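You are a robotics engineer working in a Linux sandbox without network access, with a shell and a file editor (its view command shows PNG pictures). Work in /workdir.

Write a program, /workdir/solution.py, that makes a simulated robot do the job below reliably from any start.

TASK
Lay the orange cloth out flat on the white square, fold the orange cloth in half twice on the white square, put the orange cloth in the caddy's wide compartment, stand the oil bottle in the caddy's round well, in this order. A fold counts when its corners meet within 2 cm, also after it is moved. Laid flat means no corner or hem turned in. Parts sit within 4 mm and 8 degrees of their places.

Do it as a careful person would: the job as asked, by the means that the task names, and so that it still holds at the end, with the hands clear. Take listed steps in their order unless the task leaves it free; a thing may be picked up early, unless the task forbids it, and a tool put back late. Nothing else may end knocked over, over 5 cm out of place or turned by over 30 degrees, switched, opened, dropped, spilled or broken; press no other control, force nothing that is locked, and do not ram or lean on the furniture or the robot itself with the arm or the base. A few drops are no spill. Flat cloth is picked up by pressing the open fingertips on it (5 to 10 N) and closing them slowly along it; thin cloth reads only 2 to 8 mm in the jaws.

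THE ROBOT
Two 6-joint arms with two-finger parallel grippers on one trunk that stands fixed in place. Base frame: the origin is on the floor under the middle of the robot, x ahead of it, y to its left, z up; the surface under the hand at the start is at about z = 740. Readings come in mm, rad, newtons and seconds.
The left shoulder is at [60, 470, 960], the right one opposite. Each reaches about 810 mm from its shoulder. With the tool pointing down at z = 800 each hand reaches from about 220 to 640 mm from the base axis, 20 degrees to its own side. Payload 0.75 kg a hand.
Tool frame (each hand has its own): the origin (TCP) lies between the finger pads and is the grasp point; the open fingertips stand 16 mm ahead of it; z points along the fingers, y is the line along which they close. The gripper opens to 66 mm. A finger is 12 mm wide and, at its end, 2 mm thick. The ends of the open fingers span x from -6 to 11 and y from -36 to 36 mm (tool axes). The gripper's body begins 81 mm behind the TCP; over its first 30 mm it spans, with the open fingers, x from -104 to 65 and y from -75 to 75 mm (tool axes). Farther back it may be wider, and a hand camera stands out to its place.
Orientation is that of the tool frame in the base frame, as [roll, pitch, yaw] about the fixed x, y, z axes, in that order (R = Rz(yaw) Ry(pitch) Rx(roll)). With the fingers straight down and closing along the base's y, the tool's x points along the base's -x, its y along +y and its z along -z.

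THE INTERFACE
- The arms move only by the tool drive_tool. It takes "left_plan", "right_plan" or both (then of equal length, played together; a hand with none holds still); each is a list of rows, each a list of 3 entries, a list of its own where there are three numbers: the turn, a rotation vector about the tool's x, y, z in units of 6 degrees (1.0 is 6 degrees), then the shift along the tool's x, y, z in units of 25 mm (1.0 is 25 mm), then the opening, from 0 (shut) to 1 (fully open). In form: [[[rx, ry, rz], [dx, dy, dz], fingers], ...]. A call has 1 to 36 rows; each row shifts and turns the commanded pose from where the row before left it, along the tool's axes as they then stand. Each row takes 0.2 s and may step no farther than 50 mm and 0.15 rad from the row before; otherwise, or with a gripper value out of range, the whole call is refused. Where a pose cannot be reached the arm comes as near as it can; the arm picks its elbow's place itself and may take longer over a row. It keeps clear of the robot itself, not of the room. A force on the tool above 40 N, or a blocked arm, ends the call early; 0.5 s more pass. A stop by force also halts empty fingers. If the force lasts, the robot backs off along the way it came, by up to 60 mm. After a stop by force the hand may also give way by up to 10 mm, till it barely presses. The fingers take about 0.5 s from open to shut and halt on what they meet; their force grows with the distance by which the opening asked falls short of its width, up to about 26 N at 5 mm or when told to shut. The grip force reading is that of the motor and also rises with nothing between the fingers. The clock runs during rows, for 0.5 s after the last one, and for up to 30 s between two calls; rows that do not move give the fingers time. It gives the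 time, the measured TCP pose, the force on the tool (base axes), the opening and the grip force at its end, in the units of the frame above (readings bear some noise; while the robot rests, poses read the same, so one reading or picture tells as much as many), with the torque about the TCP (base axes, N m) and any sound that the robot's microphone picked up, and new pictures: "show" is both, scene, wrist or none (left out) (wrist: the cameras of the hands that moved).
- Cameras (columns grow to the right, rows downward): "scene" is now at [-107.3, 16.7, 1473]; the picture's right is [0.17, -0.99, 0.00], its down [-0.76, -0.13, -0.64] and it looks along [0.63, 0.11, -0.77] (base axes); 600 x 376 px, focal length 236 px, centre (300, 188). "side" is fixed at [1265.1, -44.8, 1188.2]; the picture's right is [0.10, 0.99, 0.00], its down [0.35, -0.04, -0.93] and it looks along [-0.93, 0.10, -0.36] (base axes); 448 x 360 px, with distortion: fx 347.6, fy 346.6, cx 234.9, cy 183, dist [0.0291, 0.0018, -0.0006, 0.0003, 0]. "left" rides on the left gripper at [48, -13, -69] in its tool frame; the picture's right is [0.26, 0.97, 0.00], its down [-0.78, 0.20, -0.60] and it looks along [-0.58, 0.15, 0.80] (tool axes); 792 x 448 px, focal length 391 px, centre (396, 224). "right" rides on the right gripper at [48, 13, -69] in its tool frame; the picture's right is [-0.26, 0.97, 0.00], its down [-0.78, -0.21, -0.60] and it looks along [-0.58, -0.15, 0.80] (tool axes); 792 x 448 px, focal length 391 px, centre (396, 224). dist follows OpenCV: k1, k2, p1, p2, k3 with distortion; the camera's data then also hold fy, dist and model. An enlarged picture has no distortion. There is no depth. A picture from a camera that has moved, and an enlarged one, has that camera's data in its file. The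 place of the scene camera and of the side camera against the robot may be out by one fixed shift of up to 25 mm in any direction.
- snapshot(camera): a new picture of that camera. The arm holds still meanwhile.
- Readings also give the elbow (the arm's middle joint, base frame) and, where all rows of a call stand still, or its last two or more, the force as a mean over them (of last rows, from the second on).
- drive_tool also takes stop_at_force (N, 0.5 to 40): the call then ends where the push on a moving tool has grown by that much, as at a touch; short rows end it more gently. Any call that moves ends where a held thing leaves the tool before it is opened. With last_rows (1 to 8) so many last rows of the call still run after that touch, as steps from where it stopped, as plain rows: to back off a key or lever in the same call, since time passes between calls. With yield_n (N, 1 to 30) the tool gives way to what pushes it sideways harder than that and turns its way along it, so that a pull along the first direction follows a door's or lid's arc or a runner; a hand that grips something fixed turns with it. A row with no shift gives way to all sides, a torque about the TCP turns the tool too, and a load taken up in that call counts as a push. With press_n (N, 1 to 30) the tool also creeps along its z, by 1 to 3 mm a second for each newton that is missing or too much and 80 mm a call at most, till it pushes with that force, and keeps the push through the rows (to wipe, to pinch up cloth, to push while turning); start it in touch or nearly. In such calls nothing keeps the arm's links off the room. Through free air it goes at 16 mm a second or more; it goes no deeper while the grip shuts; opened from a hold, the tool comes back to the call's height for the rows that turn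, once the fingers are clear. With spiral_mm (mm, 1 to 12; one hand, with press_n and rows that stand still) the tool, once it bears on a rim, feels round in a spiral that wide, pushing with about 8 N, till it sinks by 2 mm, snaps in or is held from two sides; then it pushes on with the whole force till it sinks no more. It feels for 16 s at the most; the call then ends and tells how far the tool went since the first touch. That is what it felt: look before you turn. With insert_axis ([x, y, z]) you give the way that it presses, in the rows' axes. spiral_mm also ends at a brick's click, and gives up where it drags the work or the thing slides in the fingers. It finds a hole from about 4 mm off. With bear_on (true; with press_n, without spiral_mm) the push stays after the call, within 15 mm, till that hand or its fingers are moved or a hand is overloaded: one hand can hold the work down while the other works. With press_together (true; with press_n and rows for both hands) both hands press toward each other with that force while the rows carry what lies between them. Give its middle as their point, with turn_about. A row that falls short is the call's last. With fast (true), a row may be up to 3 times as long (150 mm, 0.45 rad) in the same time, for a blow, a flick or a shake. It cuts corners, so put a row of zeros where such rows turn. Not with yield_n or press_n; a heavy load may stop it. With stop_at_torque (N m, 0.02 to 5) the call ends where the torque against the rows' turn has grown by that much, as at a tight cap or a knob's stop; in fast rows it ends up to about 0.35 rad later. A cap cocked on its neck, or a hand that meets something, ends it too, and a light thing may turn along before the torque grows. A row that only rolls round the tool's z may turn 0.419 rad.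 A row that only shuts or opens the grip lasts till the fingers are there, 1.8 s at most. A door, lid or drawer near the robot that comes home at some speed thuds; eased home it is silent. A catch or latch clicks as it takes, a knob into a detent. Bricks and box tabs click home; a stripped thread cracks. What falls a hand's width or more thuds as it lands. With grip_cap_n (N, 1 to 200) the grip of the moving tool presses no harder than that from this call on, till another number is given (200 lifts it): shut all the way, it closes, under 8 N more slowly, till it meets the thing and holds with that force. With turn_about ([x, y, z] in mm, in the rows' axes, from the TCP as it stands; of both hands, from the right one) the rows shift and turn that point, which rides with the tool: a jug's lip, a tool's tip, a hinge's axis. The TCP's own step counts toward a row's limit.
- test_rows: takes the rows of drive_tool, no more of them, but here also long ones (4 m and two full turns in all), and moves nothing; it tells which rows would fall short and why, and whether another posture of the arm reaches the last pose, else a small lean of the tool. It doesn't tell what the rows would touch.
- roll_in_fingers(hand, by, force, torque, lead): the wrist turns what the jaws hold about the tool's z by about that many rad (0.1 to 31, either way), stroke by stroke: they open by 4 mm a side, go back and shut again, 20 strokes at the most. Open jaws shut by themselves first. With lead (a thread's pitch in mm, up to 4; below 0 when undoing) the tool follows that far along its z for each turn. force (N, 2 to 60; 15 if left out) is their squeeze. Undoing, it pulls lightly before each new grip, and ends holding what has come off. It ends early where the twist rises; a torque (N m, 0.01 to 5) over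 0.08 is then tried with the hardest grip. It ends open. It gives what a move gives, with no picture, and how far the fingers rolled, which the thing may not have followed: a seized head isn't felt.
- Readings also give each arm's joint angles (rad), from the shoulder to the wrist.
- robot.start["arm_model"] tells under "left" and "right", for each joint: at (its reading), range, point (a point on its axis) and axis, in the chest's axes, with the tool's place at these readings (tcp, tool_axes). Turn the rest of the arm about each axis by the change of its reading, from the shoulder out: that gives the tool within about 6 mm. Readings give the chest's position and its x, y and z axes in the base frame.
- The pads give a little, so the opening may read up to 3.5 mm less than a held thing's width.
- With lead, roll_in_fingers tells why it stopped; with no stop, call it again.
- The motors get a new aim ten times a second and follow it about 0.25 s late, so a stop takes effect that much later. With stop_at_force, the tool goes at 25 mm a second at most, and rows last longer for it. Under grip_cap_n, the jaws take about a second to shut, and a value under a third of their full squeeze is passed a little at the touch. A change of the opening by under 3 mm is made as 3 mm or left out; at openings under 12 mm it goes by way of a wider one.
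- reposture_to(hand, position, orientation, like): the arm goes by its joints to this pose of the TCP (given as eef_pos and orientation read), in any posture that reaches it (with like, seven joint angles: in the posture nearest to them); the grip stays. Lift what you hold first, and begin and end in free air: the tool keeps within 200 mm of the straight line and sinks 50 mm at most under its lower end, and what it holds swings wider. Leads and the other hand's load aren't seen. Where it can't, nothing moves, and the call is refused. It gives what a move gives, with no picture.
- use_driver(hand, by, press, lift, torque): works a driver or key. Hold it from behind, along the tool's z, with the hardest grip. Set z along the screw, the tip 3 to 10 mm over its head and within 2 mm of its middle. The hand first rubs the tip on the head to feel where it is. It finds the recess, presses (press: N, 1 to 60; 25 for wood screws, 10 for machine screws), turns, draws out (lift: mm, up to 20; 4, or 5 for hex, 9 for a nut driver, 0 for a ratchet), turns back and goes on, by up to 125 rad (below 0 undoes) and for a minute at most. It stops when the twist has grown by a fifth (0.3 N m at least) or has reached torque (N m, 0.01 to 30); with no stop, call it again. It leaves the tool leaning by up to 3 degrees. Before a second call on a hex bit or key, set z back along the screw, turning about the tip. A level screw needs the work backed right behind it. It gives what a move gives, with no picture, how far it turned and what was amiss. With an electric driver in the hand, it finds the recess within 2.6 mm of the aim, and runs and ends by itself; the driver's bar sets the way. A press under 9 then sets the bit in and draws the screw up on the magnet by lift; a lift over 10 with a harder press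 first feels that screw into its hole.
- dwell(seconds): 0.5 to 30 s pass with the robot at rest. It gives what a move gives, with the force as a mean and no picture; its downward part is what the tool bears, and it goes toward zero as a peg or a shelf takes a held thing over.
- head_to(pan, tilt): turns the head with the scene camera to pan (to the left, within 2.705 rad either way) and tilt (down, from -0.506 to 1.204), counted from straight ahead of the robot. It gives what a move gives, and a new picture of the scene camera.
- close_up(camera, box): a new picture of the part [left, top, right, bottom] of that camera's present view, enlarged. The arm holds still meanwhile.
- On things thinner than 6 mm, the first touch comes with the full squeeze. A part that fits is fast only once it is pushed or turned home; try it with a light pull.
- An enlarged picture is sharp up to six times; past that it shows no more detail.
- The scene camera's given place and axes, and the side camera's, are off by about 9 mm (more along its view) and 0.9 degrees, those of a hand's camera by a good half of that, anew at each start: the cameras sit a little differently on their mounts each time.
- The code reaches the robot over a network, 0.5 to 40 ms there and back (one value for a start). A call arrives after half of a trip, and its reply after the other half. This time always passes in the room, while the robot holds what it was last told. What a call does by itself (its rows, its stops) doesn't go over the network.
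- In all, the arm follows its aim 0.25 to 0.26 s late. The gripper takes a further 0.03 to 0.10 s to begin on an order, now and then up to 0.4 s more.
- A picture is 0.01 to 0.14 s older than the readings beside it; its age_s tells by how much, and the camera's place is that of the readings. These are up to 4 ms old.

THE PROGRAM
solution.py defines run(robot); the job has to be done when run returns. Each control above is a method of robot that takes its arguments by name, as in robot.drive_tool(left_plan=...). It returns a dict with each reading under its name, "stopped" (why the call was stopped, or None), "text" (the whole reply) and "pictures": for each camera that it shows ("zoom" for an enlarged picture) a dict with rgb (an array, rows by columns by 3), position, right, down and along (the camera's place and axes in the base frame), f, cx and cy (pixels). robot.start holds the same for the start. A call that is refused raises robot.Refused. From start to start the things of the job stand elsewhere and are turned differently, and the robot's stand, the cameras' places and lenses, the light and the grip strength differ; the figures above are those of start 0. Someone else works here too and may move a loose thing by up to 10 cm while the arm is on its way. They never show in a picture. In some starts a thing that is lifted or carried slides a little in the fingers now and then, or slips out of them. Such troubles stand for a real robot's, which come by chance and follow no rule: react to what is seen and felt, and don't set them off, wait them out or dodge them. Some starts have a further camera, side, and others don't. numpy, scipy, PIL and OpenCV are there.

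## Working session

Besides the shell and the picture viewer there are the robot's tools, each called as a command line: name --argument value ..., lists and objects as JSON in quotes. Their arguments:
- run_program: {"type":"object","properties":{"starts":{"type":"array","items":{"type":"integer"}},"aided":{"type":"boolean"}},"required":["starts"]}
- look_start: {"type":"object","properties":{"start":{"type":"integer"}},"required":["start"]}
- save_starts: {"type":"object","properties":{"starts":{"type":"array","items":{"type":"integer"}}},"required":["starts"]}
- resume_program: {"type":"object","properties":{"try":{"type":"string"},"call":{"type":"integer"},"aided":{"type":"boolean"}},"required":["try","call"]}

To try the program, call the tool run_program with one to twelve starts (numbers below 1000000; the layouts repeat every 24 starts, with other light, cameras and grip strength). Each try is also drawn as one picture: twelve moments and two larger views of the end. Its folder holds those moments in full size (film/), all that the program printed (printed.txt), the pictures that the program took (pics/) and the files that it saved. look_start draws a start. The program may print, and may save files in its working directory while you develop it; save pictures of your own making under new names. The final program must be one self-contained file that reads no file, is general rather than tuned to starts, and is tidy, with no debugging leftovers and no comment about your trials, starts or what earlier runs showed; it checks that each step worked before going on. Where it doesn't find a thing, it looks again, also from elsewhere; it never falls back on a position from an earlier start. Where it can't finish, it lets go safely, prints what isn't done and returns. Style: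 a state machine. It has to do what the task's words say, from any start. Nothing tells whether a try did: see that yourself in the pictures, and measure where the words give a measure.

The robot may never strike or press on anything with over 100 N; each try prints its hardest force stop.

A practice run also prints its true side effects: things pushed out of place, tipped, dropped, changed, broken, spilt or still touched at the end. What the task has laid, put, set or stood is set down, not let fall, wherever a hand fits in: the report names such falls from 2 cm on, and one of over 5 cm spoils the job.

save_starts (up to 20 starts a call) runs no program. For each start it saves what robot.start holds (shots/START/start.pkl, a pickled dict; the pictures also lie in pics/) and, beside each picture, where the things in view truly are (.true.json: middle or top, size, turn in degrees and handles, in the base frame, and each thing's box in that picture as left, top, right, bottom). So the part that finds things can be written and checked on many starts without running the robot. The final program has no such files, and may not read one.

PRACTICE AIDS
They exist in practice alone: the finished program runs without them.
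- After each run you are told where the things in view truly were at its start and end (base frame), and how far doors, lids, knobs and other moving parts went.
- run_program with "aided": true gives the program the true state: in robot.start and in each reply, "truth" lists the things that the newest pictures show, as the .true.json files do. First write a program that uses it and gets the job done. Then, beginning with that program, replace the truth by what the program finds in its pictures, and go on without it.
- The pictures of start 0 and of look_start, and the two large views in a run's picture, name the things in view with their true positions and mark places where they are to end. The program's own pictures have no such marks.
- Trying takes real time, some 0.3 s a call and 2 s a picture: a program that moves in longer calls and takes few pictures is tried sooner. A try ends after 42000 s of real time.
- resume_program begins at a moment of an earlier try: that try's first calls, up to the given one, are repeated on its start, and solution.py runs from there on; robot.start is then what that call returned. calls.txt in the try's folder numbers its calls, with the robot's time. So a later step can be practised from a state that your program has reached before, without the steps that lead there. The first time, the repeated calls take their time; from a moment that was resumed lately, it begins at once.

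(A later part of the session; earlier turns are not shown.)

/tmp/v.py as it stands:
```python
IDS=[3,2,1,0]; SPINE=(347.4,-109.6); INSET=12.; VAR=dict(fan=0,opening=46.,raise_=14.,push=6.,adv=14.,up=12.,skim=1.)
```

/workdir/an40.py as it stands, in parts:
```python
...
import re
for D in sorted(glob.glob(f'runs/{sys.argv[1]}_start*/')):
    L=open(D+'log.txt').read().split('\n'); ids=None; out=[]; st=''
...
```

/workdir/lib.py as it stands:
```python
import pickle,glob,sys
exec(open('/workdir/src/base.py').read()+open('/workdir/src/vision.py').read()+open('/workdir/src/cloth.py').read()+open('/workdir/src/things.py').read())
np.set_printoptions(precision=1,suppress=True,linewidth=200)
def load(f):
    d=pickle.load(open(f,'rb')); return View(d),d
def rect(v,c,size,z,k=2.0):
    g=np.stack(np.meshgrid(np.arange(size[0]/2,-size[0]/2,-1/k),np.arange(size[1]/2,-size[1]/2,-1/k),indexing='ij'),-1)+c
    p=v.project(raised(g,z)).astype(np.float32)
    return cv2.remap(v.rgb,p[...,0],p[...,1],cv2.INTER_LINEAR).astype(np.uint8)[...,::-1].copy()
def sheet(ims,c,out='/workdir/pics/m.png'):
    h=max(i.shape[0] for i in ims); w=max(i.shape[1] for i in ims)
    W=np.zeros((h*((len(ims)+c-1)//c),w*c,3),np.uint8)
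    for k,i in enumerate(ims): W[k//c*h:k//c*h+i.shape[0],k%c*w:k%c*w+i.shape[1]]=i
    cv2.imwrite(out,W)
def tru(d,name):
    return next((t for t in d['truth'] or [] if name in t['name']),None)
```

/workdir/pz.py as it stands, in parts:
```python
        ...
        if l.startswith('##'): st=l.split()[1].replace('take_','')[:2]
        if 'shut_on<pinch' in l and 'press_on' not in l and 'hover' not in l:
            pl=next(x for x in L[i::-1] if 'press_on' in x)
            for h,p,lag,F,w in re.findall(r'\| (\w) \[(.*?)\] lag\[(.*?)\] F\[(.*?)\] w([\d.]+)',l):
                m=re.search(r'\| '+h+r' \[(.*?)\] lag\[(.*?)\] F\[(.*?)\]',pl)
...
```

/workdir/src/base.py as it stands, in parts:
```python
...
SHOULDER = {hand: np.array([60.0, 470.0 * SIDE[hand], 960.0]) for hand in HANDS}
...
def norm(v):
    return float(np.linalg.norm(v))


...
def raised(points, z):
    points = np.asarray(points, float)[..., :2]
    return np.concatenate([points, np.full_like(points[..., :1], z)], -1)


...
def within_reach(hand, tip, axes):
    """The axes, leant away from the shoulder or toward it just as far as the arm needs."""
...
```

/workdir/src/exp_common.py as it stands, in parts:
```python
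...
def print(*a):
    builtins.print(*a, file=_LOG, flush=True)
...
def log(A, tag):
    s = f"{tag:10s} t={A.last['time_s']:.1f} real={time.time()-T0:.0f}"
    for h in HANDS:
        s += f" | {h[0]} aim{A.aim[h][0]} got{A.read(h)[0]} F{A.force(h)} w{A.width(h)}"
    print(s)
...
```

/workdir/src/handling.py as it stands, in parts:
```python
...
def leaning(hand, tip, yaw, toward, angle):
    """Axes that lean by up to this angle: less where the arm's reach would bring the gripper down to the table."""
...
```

View /workdir/pics/m.png

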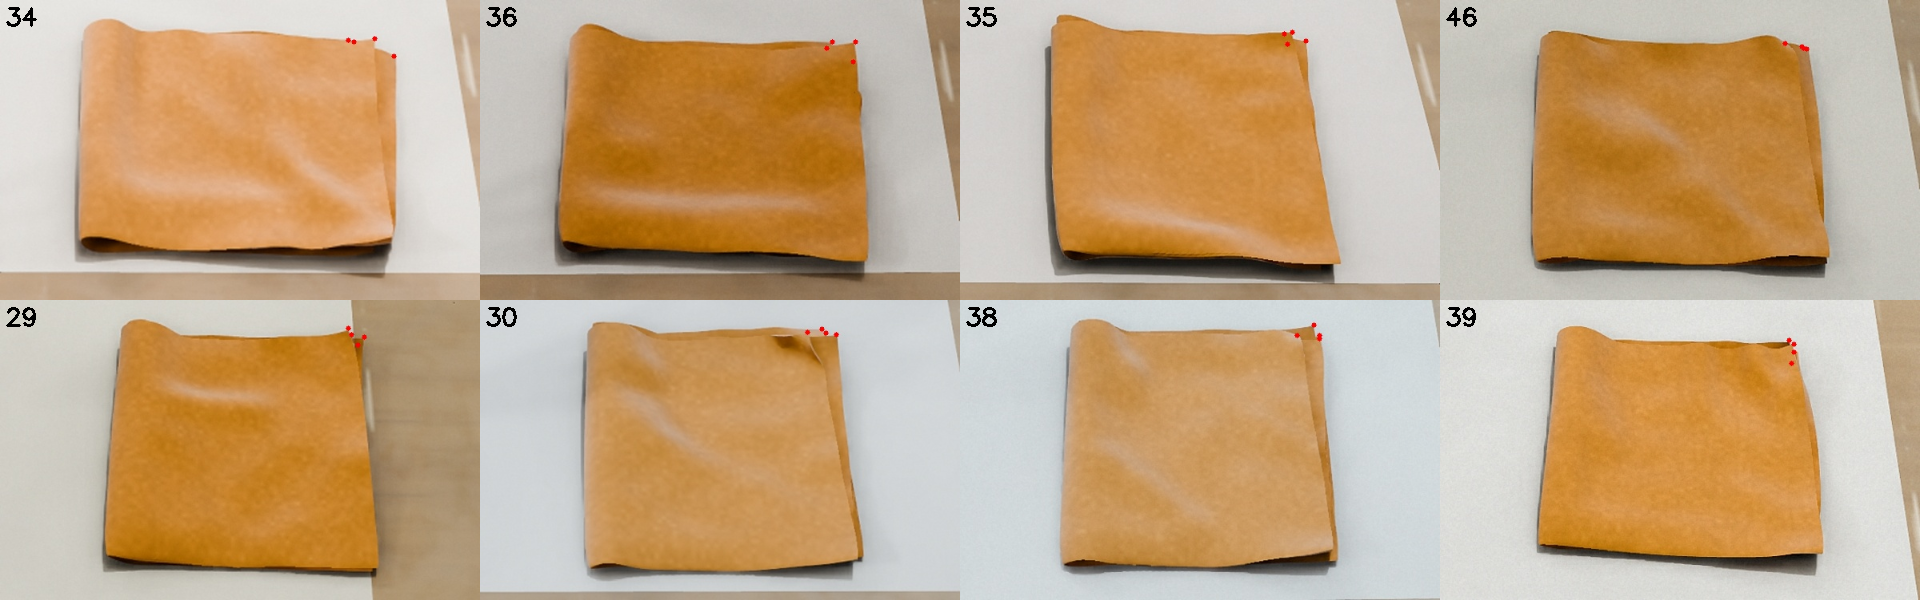

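```bash
cd /workdir; ls runs/050_start36/film runs/050_start34/film; grep "## take_spine" runs/050_start3[46]/log.txt; sed -n '/## take_spine/,$p' runs/050_start36/log.txt | grep -v "LOOK\|REL\|SPREAD\|well" | head -9 | cut -c1-170; cat src/x4.py; cat xv.sh pv.sh
```

```text
runs/050_start34/film:
00_0s.png
01_24s.png
02_45s.png
03_72s.png
04_92s.png
05_122s.png
06_145s.png
07_184s.png
08_221s.png
09_277s.png
10_328s.png
11_386s.png

runs/050_start36/film:
00_0s.png
01_21s.png
02_49s.png
03_73s.png
04_97s.png
05_132s.png
06_166s.png
07_206s.png
08_261s.png
09_326s.png
10_410s.png
11_479s.png
runs/050_start34/log.txt:## take_spine 261.9 call 170
runs/050_start34/log.txt:## take_spine 277.4 call 181
runs/050_start34/log.txt:## take_spine 292.9 call 192
runs/050_start34/log.txt:## take_spine 308.5 call 203
runs/050_start34/log.txt:## take_spine 323.8 call 214
runs/050_start34/log.txt:## take_spine 339.7 call 225
runs/050_start34/log.txt:## take_spine 355.2 call 236
runs/050_start34/log.txt:## take_spine 370.9 call 247
runs/050_start34/log.txt:## take_spine 386.2 call 258
runs/050_start36/log.txt:## take_spine 352.8 call 213
runs/050_start36/log.txt:## take_spine 368.6 call 224
runs/050_start36/log.txt:## take_spine 384.8 call 235
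runs/050_start36/log.txt:## take_spine 400.3 call 246
runs/050_start36/log.txt:## take_spine 415.9 call 257
runs/050_start36/log.txt:## take_spine 432.1 call 268
runs/050_start36/log.txt:## take_spine 447.9 call 279
runs/050_start36/log.txt:## take_spine 463.5 call 290
runs/050_start36/log.txt:## take_spine 479.0 call 301
## take_spine 352.8 call 213
  scoop<take_spine         t=357.5 | l [495.4  22.7 768.3] lag[-1.6 -0.2  1. ] F[-10   6   4] w45.4
  press_on<scoop           t=358.7 | l [495.4  21.7 755.3] lag[-1.5  0.8 -2. ] F[ 2  1 10] w44.9
  scoop<take_spine         t=360.0 | l [494.1  -5.  758.2] lag[-1.4 -0.9  2.4] F[-13   9   4] w45.4
  scoop<take_spine         t=361.0 | l [496.3 -10.3 768.5] lag[ 1.2 -0.2 -1.3] F[ 2 -2 -6] w45.4
  scoop<take_spine         t=363.1 | l [492.7 -23.1 781.6] lag[-1.6  1.  -1.5] F[ 2 -1 -3] w0.0
  slip_off<take_spine      t=364.9 | l [496.7   5.4 837.5] lag[0.9 2.2 0.1] F[ 13 -12  -6] w30.1
## check_quarter 364.9 call 220
   sheet sides [154.2 159.5 148.3 160.4] fill 1.007 gaps [ 1.1  2.5 -2.7  5.5] cuts [2.8 0.9 4.9 6. ] wav [1.3 3.3 0.8 1.2] yaw -0.05 mid [-105.6  -63.1]
def d(J, tag, P, r=(300, 400)):
    J.eyes.scene(raised(rectangle(P, r), TABLE))
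    J.t = truth(J.robot.seen) or J.t; C = TC(J)[J.ids]
    s = '%-7s Tr %s Tl %s Bl %s | Tl-Bl %s max %d base %s w %.1f' % (tag, *((C[k] - C[0]).round().astype(int).tolist() for k in (1, 2, 3)), (C[2] - C[3]).round().astype(int).tolist(), max(norm(a - b) for a in C for b in C), C[0].round(), J.arms.width('left')); print(s); builtins.print(s)
def xfan(J, V):
    A, H = J.arms, J.handler
    J.park(['right']); J.see_cloth(); sheet = Sheet(J.cloth); F = sheet.middle + [0, -50]; d(J, 'strip', F)
    start = A.pose('left')[0][:2]; along = unit(np.array(SPINE) - start)
    edge = crossing((start, along), (sheet.corners[0], unit(sheet.corners[1] - sheet.corners[0])))
    target = edge + turned([V['over'] - INSET, V['near']], bearing(along))
    along = unit(target - start); across = turned(along, np.pi / 2); pivot = (start + target) / 2 - V['back'] * across
    yaw = wrapped(bearing(A.aim("left")[1][:2, 1]) - np.pi / 2)
    def mirrored(angle, height, share=1.0, lean=0.):
        normal = turned(along, angle); p = start + 2 * share * normal * ((pivot - start) @ normal)
        if share == 1: p = p - unit(p - pivot) * V['shrink'] * max(height - 35, 0) ** 1.5 / 14
        tip = raised(p, TABLE + height)
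        return tip, leaning('left', tip, yaw - share * (np.pi - 2 * angle), turned(across, 2 * angle), lean)
    peel = [mirrored(np.pi / 4, height, share) for share, height in ((0.15, 35.0), (0.5, V['peel']), (1.0, V['h0']))]
    circle = [mirrored(np.pi / 4 * left, np.interp(left, [0.0, 0.15, 0.7, 1.0], [15.0, V['h'], V['h'], V['h0']]), 1., V['lean'] * np.interp(left, [.5, 1], [1, 0])) for left in np.linspace(1, 0, 9)[1:]]
    if V['drop']: circle[-1:] = [mirrored(V['drop'] / 280, V['h'], 1., V['lean']), circle[-1]]
    if V['watch']:
        A.move({'left': peel}, speed=110); d(J, 'c0', F)
        A.move({'left': circle[:4]}, speed=110); d(J, 'c4', F)
        A.move({'left': circle[4:7]}, speed=110); d(J, 'c7', F)
        A.move({'left': circle[7:]}, speed=110)
    else: A.move({'left': peel + circle}, speed=V['speed'])
    d(J, 'held', F); H.slip_off(['left']); J.step_aside(); J.see_cloth(); d(J, 'free', F); J.zoom('quarter_z', F + [0, -30], (220, 260))
def xscoop(J, V):
    A, H = J.arms, J.handler; J.find_caddy(); c = Sheet(J.cloth).corners; F = c.mean(0); opening, depth = V['opening'], V['depth']
    place, inward = c[3] + V['at'] * (c[2] - c[3]), turned(unit(c[2] - c[3]), -np.pi / 2)
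    if V['side']: place, inward = (c[3] + c[0]) / 2, turned(unit(c[0] - c[3]), np.pi / 2)
    axes = within_reach("left", raised(place, TABLE + 12), leant(attitude(bearing(inward) + np.pi / 2), inward, V['slean']))
    to_middle = axes[:, 1] * np.sign(axes[2, 1]) * opening / 2
    def tip(gone, height): return raised(place + gone * inward, TABLE + 1.6 + height) + to_middle
    A.move({"left": [(tip(-30, 110), axes, opening), (tip(-30, 70),), (tip(-22, 25),), (tip(-18, 10),)]})
    level = (H.press_on({"left": tip(-16, 0)})["left"][0] - tip(-16, 0))[2] + V['skim']
    A.move({"left": [(tip(-16, level + 0.5),), (tip(depth, level),)]}, speed=45); print('miss', A.miss('left')); d(J, 'under', F)
    ws = (*np.linspace(opening, 13., int(opening / 7))[1:], 0.0, 0.0)
    if V['raise_']: level += V['raise_']; depth += V['push']; A.move({'left': [(tip(depth, level),)]}, speed=45); d(J, 'raised', F)
    A.play({"left": [(tip(depth + V['adv'] * (opening - max(w, 5)) / (opening - 5), level + V['up'] * (opening - max(w, 5)) / (opening - 5)) + CREEP * (row % 2), axes, w, 0.0) for row, w in enumerate(ws, 1)]})
    H.held['left'] = None; d(J, 'shut', F); J.zoom('shut_z', F, (220, 260))
    tip, axes = A.aim("left")
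    A.move({"left": [(raised(tip[:2] - 22 * unit(axes[:2, 2]), TABLE + 38),)]}, speed=110); d(J, 'lifted', F)
    middle, way = J.well - WELL_TO_COMPARTMENT * heading(J.caddy_yaw), heading(J.caddy_yaw + np.pi / 2)
    if V['side']:
        arc = [(raised(tip[:2] + p, TABLE + 40), leant(attitude(a + np.pi / 2), heading(a), V['slean'])) for p, a in (([-25, 30], -.4), ([-15, 80], -.9), ([20, 130], -1.4))]
        A.move({'left': arc}, speed=110); d(J, 'turned', F + [0, 50])
    shift = heading(J.caddy_yaw) * (V['at'] - .5) * 150
    path = [(raised(middle + shift + gone * way, TABLE + height), leant(attitude(J.caddy_yaw), -way, lean)) for gone, height, lean in V['path']]
    k = len(path) // 2; A.move({'left': path[:k]}, speed=110); d(J, 'wall', middle - [0, 80]); A.move({'left': path[k:]}, speed=110); d(J, 'in', middle)
    H.let_go(["left"], floor=CADDY_FLOOR + 6); J.step_aside(); d(J, 'stowed', middle); J.zoom('stowed_z', middle, (280, 300))
def run(robot):
    J = restore(robot, ST); J.ids = IDS
    V = dict(dict(h=35., h0=40., lean=.7, over=7., near=-2., peel=75., back=17., shrink=1., drop=0, watch=0, speed=110, fan=1, scoop=1, opening=34., depth=8., at=.5, side=0, slean=.75, skim=0., adv=0., up=0., raise_=0., push=0., path=((-175, 75, .75), (-40, 75, 0.6), (20, 62, 0.3), (62, 34, 0.08))), **VAR); builtins.print(VAR)
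    if V['fan']: J.handler.held = dict(left=None); xfan(J, V)
    else: J.see_cloth(); d(J, 'free', J.cloth.middle)
    if V['scoop']: xscoop(J, V)
#!/bin/sh
# xv.sh "dict(...)" : fan/scoop variant on 045_start43 (:83 strip, :92 quarter)
cd /workdir; echo "IDS=[3,2,1,0]; SPINE=(347.4,-109.6); INSET=12.; VAR=$1" > /tmp/v.py; ./mk.sh 045_start43 /tmp/v.py src/x4.py
#!/bin/sh
# pv.sh RUNFOLDER [W] : montage of the zoom pictures a run took
cd /workdir; python3 - "$@" <<'P'
from lib import *
import os
W=int(sys.argv[2]) if len(sys.argv)>2 else 450; ims=[]
fs=sorted(glob.glob(f'runs/{sys.argv[1]}/pics/*{os.environ.get("P","zoom")}*.png')+glob.glob(f'runs/{sys.argv[1]}/pics/*{os.environ.get("P","zoom")}*.jpg'))
for f in eval('fs['+os.environ.get('S',':')+']'):
    i=cv2.imread(f); q=min(W/i.shape[1],.66*W/i.shape[0]); i=cv2.resize(i,None,fx=q,fy=q,interpolation=cv2.INTER_AREA); cv2.putText(i,f.split('/')[-1],(2,12),0,.45,(255,0,0),1); ims.append(i)
sheet(ims,min(len(ims),1800//W))
P
```

```bash
cd /workdir; grep "^##\|PINCH\|shut_on<pinch\|STOP\|sheet\|put_down\|hand->" runs/050_start45/log.txt | grep -v "^## survey" | sed 's/lag\[[^]]*\] F\[[^]]*\]//g; s/   */ /g; s/shut_on<pinch//; s/sheet sides//' | cut -c1-175 | head -120
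```

```text
## find_square 1.5 call 2
## take_tip 19.6 call 17
 PINCH [('r', [436.0, -259.0], 'yaw 1.03 tilt 0.00 askew 0.00 op 30', 0)]
  t=27.8 | r [ 443.8 -262.6 743.1] w0.0
  t=32.1 | r [ 454.5 -267.9 743.4] w0.0
## take_tip 34.1 call 27
 PINCH [('r', [462.0, -272.0], 'yaw 1.18 tilt 0.00 askew 0.00 op 38', 4)]
  t=42.4 | r [ 472.5 -271.7 742.8] w8.0
 STOP drive_tool stopped in row 3 (right hand): the held thing left the tool; the commanded pose is now the measured one []
## take_tip 47.5 call 37
 PINCH [('r', [485.0, -273.0], 'yaw 0.86 tilt 0.00 askew 0.00 op 46', 3)]
  t=55.9 | r [ 497.5 -279.3 742.3] w3.8
 hand->corners {'right': [218, 7, 236, 348]}
 put_down<lay_kite t=65.6 | r [ 447.3 -353.7 756.2] w3.5
## take_tail 65.6 call 47
## drop_anchor 65.6 call 49
## take_tip 67.6 call 50
 PINCH [('r', [331.0, -215.0], 'yaw 1.17 tilt 0.00 askew 0.00 op 30', 0)]
  t=75.2 | r [ 337.9 -217.9 741.1] w3.2
 STOP drive_tool stopped in row 3 (right hand): the held thing left the tool; the commanded pose is now the measured one []
## take_tip 80.2 call 60
 PINCH [('r', [334.0, -219.0], 'yaw 1.24 tilt 0.00 askew 0.00 op 38', 1)]
  t=88.6 | r [ 345.6 -220.1 741.2] w7.0
 STOP drive_tool stopped in row 3 (right hand): the held thing left the tool; the commanded pose is now the measured one []
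## take_tip 93.8 call 70
 PINCH [('r', [461.0, -333.0], 'yaw 1.66 tilt 0.00 askew 0.00 op 46', 45)]
  t=102.8 | r [ 441.5 -333.3 741.3] w2.9
 hand->corners {'right': [172, 13, 288, 322]}
 put_down<lay_kite t=113.2 | r [ 448.6 -354.6 754. ] w2.9
## take_tail 113.2 call 80
## drop_anchor 113.2 call 82
## take_tip 115.3 call 83
 PINCH [('r', [442.0, -32.0], 'yaw -0.24 tilt 0.06 askew 0.00 op 30', 1)]
  t=123.5 | r [441.5 -43.8 740.1] w2.6
 hand->corners {'right': [275, 392, 272, 6]}
 put_down<lay_kite t=132.3 | r [ 448.9 -354.8 755.5] w2.6
## take_tail 132.3 call 93
## drop_anchor 132.3 call 95
## take_tip 134.4 call 96
 PINCH [('r', [321.0, -103.0], 'yaw 1.32 tilt 0.00 askew 0.00 op 30', 60)]
  t=142.2 | r [ 327.9 -104.6 740.3] w4.5
 hand->corners {'right': [284, 104, 126, 276]}
 put_down<lay_kite t=152.0 | r [ 448.9 -355.4 754.6] w2.6
## take_tail 152.0 call 106
## drop_anchor 152.0 call 108
## take_tip 154.0 call 109
 PINCH [('r', [404.0, -112.0], 'yaw -0.19 tilt 0.00 askew 0.00 op 30', 5)]
  t=161.8 | r [ 402.9 -124.2 740.2] w0.0
  t=166.2 | r [ 400.8 -136.2 740. ] w2.9
 hand->corners {'right': [8, 232, 327, 267]}
 put_down<lay_kite t=175.4 | r [ 447.9 -356.7 754.4] w2.9
## take_tail 175.4 call 122
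 PINCH [('l', [339.0, -65.0], 'yaw -0.74 tilt 0.18 askew 0.00 op 36', 8)]
  t=182.9 | l [342.2 -74.6 742.6] w2.2
 hand->corners {'left': [302, 295, 78, 170], 'right': [10, 236, 364, 256]}
 put_down<lay t=190.2 | l [610. 175.4 749.6] w2.2 | r [ 609.5 -133.3 751.6] w2.9
## take_apex 192.2 call 132
 PINCH [('l', [430.0, -34.0], 'yaw -1.29 tilt 0.31 askew 0.00 op 30', 3)]
 STOP drive_tool None ['left hand out of reach, approached as far as the arm can: row 9 (row 9: the arm would meet the other arm; short by 27.0 mm and 0.0 rad)']
## take_apex 200.4 call 139
 PINCH [('l', [430.0, -33.0], 'yaw -1.39 tilt 0.31 askew 0.00 op 30', 3)]
  t=208.6 | l [437.9 -41.3 743.7] w2.2
## lay_toward 208.6 call 145
 STOP drive_tool None ['left hand out of reach, approached as far as the arm can: row 2 (row 2: the arm would meet the other arm; short by 6.0 mm and 0.0 rad)']
 hand->corners {'left': [198, 13, 289, 295], 'right': [5, 215, 375, 226]}
 STOP drive_tool None ["right hand out of reach, approached as far as the arm can: row 5 (row 5: the arm would meet the robot's body; short by 1.0 mm and 0.122 rad)"]
 put_down<lay CUT t=226.6 | l [320.2 99.6 789.6] w2.2 | r [ 319.9 -100.9 788.6] w2.6
  [228.3 296.2 328.8 217.4] fill 0.979 gaps [-29.4 19.5 25.3 11.2] cuts [ 3.6 23.3 21.8 10.3] wav [24.1 11.3 6.6 1.7] yaw -0.17 mid [35.3 -5.2]
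## take_hem 232.8 call 158
 PINCH [('l', [589.0, 112.0], 'yaw -0.91 tilt 0.32 askew 0.00 op 30', 2), ('r', [311.0, 118.0], 'yaw 0.95 tilt 0.31 askew 0.00 op 30', 2)]
  t=238.8 | l [586.5 99.9 744.7] w1.6 | r [321.7 119.9 741.7] w2.9
## lay_away 238.8 call 161
 hand->corners {'left': [397, 279, 3, 259], 'right': [258, 8, 269, 353]}
 put_down<lay t=249.3 | l [565.5 133.2 771.9] w1.6 | r [ 566.5 -133.3 772. ] w2.2
  [294.2 315.6 291.7 311.1] fill 0.984 gaps [17.8 23.9 2.4 17.6] cuts [18.6 21.7 1.5 20.3] wav [2.6 5.6 0.8 2.3] yaw -0.01 mid [ 51.9 -26.9]
## smooth_corners 255.5 call 169
  [287.1 307.1 284.4 308.6] fill 0.992 gaps [ 1.2 1.8 -3.6 7.2] cuts [ 1.8 1.8 -0.3 10.7] wav [3.2 5.8 3.1 4.3] yaw -0.01 mid [ 51.5 -28.1]
## smooth_corners 273.6 call 180
  [287.1 306.8 286.5 310.1] fill 0.993 gaps [ 1.2 1.8 -3.7 3.5] cuts [ 2.4 2.5 -0.3 4. ] wav [3.1 5.8 3.6 4.8] yaw -0.00 mid [ 51.2 -27.5]
## tug 286.0 call 187
  [296.4 310. 291.4 315.5] fill 0.998 gaps [ 4.5 0.7 -1.4 4.4] cuts [ 2.7 1.8 -0.1 5. ] wav [1.7 2.4 1.7 2.3] yaw 0.01 mid [20.2 -5.7]
## take_hem 295.1 call 196
 PINCH [('l', [285.0, 148.0], 'yaw -2.44 tilt 0.08 askew 0.00 op 30', 5), ('r', [284.0, -147.0], 'yaw 2.44 tilt 0.08 askew 0.00 op 30', 5)]
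  t=302.4 | l [288.2 138.3 741.7] w1.9 | r [ 287.8 -136.4 740.6] w0.0
  t=306.8 | r [ 296. -126.9 740.7] w0.6
  [280.7 310. 281.3 304.2] fill 0.984 gaps [12.3 0.7 -1.4 -1.1] cuts [15.7 1.4 0.2 2.6] wav [2. 2.5 1.9 6. ] yaw -0.00 mid [18.6 -3.1]
## take_hem 312.9 call 206
 PINCH [('l', [554.0, 157.0], 'yaw -0.95 tilt 0.05 askew 0.00 op 30', 8), ('r', [550.0, -136.0], 'yaw 0.84 tilt 0.09 askew 0.00 op 30', 6)]
  t=318.8 | l [548.6 147.7 742.1] w1.6 | r [ 547.1 -127.2 740.7] w1.6
## lay_toward 318.8 call 209
 hand->corners {'left': [400, 286, 6, 282], 'right': [270, 16, 280, 391]}
 put_down<lay t=327.1 | l [301.5 138.1 771.6] w1.6 | r [ 301.7 -139.8 771.6] w1.3
  [299. 308.1 290.8 311.8] fill 0.997 gaps [ 5. 8.5 -4.7 3.7] cuts [6.2 9.9 0.4 2.7] wav [1.6 2.9 0.8 3.2] yaw -0.00 mid [ 33.6 -16.2]
## smooth_corners 332.8 call 217
  [295.6 305.5 287.8 310.6] fill 0.997 gaps [ 4.3 8. -7.2 4.1] cuts [5.3 5. 1.1 2.6] wav [1.9 3.2 0.7 2.7] yaw -0.00 mid [ 32.8 -16.1]
## take_hem 350.7 call 228
 PINCH [('l', [298.0, 144.0], 'yaw -2.38 tilt 0.09 askew 0.00 op 30', 0), ('r', [298.0, -148.0], 'yaw 2.37 tilt 0.09 askew 0.00 op 30', 3)]
  t=358.2 | l [301.2 132.5 741.9] w2.6 | r [ 301.8 -138.4 740.8] w1.6
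## lay_away 358.2 call 231
 hand->corners {'left': [403, 280, 5, 284], 'right': [281, 4, 281, 405]}
 put_down<lay t=365.7 | l [569.9 140.9 771. ] w2.6 | r [ 570.3 -141.8 770.9] w1.0
  [292.5 309.9 286.6 313.9] fill 0.993 gaps [ 6.4 4.4 -1.7 -1.2] cuts [ 6.7 3.8 -0.1 0.6] wav [1.3 3.1 1.5 4.2] yaw -0.04 mid [43.7 -1.3]
## smooth_corners 369.7 call 239
  [287.9 305. 279. 315.2] fill 0.994 gaps [ 6.7 3.8 -9.1 -1.5] cuts [ 5.5 3.8 -1.2 1.6] wav [2. 2.4 2.1 2.7] yaw -0.03 mid [40.9 -1.6]
## take_hem 388.0 call 250
 PINCH [('l', [309.0, 159.0], 'yaw -2.33 tilt 0.08 askew 0.00 op 30', 2), ('r', [303.0, -135.0], 'yaw 2.43 tilt 0.08 askew 0.00 op 30', 5)]
  t=395.3 | l [313. 147.2 742. ] w1.6 | r [ 308.2 -126. 740.6] w1.9
## lay_away 395.3 call 253
 hand->corners {'left': [281, 380, 258, 9], 'right': [11, 282, 415, 280]}
 put_down<lay t=403.0 | l [567.1 139.1 770.5] w1.6 | r [ 570.7 -141.1 771.7] w1.9
```

```bash
cd /workdir; cat > an51.py <<'EOF'
from lib import *
import re,sys
for D in sorted(glob.glob(f'runs/{sys.argv[1]}_start*')):
    L=open(D+'/log.txt').read().split('\n')
    for i,l in enumerate(L):
        if l.startswith('  fan<'):
            tip=np.array(re.search(r'l \[(.*?)\]',l).group(1).split(),float); lag=np.array(re.search(r'lag\[(.*?)\]',l).group(1).split(),float)
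            half=[eval(x[x.index('{'):x.index('}')+1]) for x in L[:i] if x.startswith('REL check_half')][-1]
            q=[eval(x[x.index('{'):x.index('}')+1]) for x in L[i:] if x.startswith('REL check_quarter')][0]
            out=[]
            for t in (tip-lag, raised(tip-lag+[14,12,0],805)):
                ax=within_reach('left',t,leaning('left',t,np.pi,np.array([1.,0]),.7)); out.append(ax[:,2].round(2))
            print(D[5:], tip, lag, 'r %d'%norm(tip[:2]-SHOULDER['left'][:2]), *out, 'effect Tl',q['Tl'][0]-half['Tl'][0],q['Tl'][1],'Bl',q['Bl'][0]-half['Bl'][0],q['Bl'][1])
EOF
python3 an51.py 050; grep "## fold_twice" runs/050_start3[46]/log.txt;  sed -n '/## fold_once/,/## check_quarter/p' runs/050_start34/log.txt | cut -c1-200
```

```text
runs/050_start34/log.txt:## fold_twice 245.3 call 161
runs/050_start36/log.txt:## fold_twice 336.1 call 204
## fold_once 228.2 call 150
  PINCH [('l', [581.0, 150.0], 'yaw 1.63 tilt -0.32 askew 0.11 op 40', 129), ('r', [577.0, -137.0], 'yaw 1.51 tilt 0.34 askew 0.00 op 40', 133)]
  pinch<logged_pinch       t=232.3 | l [581.  145.5 757.8] lag[-0.3 -0.7  2.5] F[ 3 -2  3] w38.7 | r [ 579.5 -128.4  756.7] lag[2.  0.1 1.2] F[-4 -1  4] w39.2
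  hover<shut_on            t=233.1 | l [579.2 146.6 749.3] lag[-2.1  0.4 -1.1] F[-9  4  3] w38.7 | r [ 579.5 -128.3  751.2] lag[2.  0.2 0.7] F[-4 -3  3] w39.2
  hover<shut_on            t=233.8 | l [580.7 145.5 749.8] lag[-2.3 -0.4 -0.6] F[-17   8   4] w38.7 | r [ 577.6 -128.8  748.2] lag[ 1.7 -0.2 -2.3] F[24 13 -6] w39.2
  hover<shut_on            t=234.5 | l [584.1 145.9 750.6] lag[ 0.5 -0.5  0.3] F[-19   9   3] w38.7 | r [ 577.3 -128.9  748.6] lag[ 1.5 -0.6 -1.9] F[25 12 -6] w39.2
  press_on<shut_on         t=235.7 | l [580.6 147.1 742.8] lag[-0.7  0.5 -0.5] F[-5  2  9] w38.9 | r [ 577.4 -128.7  742.6] lag[ 1.5 -0.8 -0.9] F[4 2 8] w38.9
  shut_on<pinch            t=237.7 | l [581.8 146.9 742.6] lag[0.5 0.3 1. ] F[-12   6  10] w3.1 | r [ 574.9 -125.9  742.6] lag[-1.   2.1  1.2] F[ 8  4 13] w3.7
  lay<fold_once            t=238.6 | l [581.5 145.4 784.9] lag[-0.3  0.5 -0.1] F[ 1 -1 -7] w2.6 | r [ 572.8 -123.9  784.6] lag[-2.2 -0.  -0.4] F[ 0  0 -6] w2.4
  lay<fold_once            t=240.8 | l [634.1 175.  902.9] lag[-0.7 -0.7 -4.1] F[ 20 -10  -1] w2.6 | r [632.3 -96.3 903.2] lag[-2.4  2.9 -3.8] F[24 15  1] w2.4
LOOK 26 hang None [[640, 186, 768], [626, 193, 767], [611, -119, 766], [630, -125, 782]] (0.11, 915.0) real 1709
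   hand->corners {'left': [136, 137, 324, 323], 'right': [314, 321, 140, 124]}
  put_down<lay             t=243.2 | l [435.  175.1 748.4] lag[ 0.2 -0.6  0.8] F[10 -8 -7] w2.6 | r [434.8 -97.2 747.3] lag[-0.   2.  -0.2] F[12 12 -6] w2.6
## fold_twice 245.3 call 161
LOOK 27 check_half area 0.49 [[567, 189, 750], [564, 193, 741], [566, -123, 741], [565, -124, 747]] (0.5, 762.0) real 1787
   sheet sides [149.7 333.  113.9 300.6] fill 0.959 gaps [ 4.4  0.1 19.5 -0.9] cuts [ 3.8  1.5 16.   2.6] wav [ 0.4  2.7 12.5  6.1] yaw 0.04 mid [-104.1   24.6]
   SPREAD check_half [6, 10, 312, 313, 316, 317]
REL check_half {'Tr': [-1, -1, 6], 'Tl': [1, 312, 9], 'Bl': [-2, 316, 0]} max 317
  fan<fold_twice           t=255.9 | l [ 432.3 -113.3  755.3] lag[-0.5  0.5  0.3] F[ 1 -4  3] w2.6
  slip_off<fan             t=257.6 | l [ 404.9 -104.3  806.7] lag[-0.2 -0.8 -0.3] F[  7 -18  -7] w29.9
## check_quarter 257.6 call 166Traceback (most recent call last):
  File "/workdir/an51.py", line 12, in <module>
    ax=within_reach('left',t,leaning('left',t,np.pi,np.array([1.,0]),.7)); out.append(ax[:,2].round(2))
                             ^^^^^^^
NameError: name 'leaning' is not defined. Did you mean: 'heading'?
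```

```bash
cd /workdir; sed -i 's/^import re,sys/import re,sys\nexec(open("src\/handling.py").read())/' an51.py; python3 an51.py 050
```

```text
050_start29 [342.4 -76.  756.2] [ 1.  -0.5  1.2] r 614 [ 0.6  0.  -0.8] [ 0.6  0.  -0.8] effect Tl -8 5 Bl 1 7
050_start30 [340.2 -95.8 755.6] [-3.6  1.2  0.6] r 631 [ 0.7 -0.  -0.8] [ 0.6  0.  -0.8] effect Tl -10 -4 Bl -3 13
050_start31 [345.6 -84.7 755.7] [1.7 2.  0.7] r 623 [ 0.6  0.  -0.8] [ 0.6  0.  -0.8] effect Tl -6 9 Bl 2 4
050_start34 [ 432.3 -113.3  755.3] [-0.5  0.5  0.3] r 691 [ 0.7 -0.3 -0.7] [ 0.7 -0.1 -0.7] effect Tl -13 -24 Bl -4 -13
050_start35 [ 335.7 -203.2  757.7] [ 3.  -0.5  2.7] r 727 [ 0.5 -0.6 -0.7] [ 0.6 -0.5 -0.7] effect Tl -8 -11 Bl -3 -1
050_start36 [ 429.9 -115.8  759.1] [-0.4  1.8  4.1] r 692 [ 0.7 -0.3 -0.7] [ 0.7 -0.2 -0.7] effect Tl -11 -12 Bl -5 -14
050_start38 [343.8 -97.6 754.9] [ 0.9 -0.1 -0.1] r 634 [ 0.7 -0.  -0.8] [ 0.6  0.  -0.8] effect Tl -11 1 Bl 5 14
050_start39 [ 340.6 -119.7  754.7] [-2.6  0.1 -0.3] r 653 [ 0.7 -0.1 -0.7] [ 0.7 -0.1 -0.7] effect Tl -10 3 Bl -2 3
050_start44 [383.5 -87.1 755.5] [1.3 1.5 0.5] r 644 [ 0.7 -0.  -0.7] [ 0.6  0.  -0.8] effect Tl 1 -3 Bl 8 3
050_start46 [ 344.8 -115.7  754.8] [ 1.6 -0.  -0.2] r 651 [ 0.7 -0.1 -0.7] [ 0.7 -0.  -0.8] effect Tl -7 -2 Bl 0 12
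```

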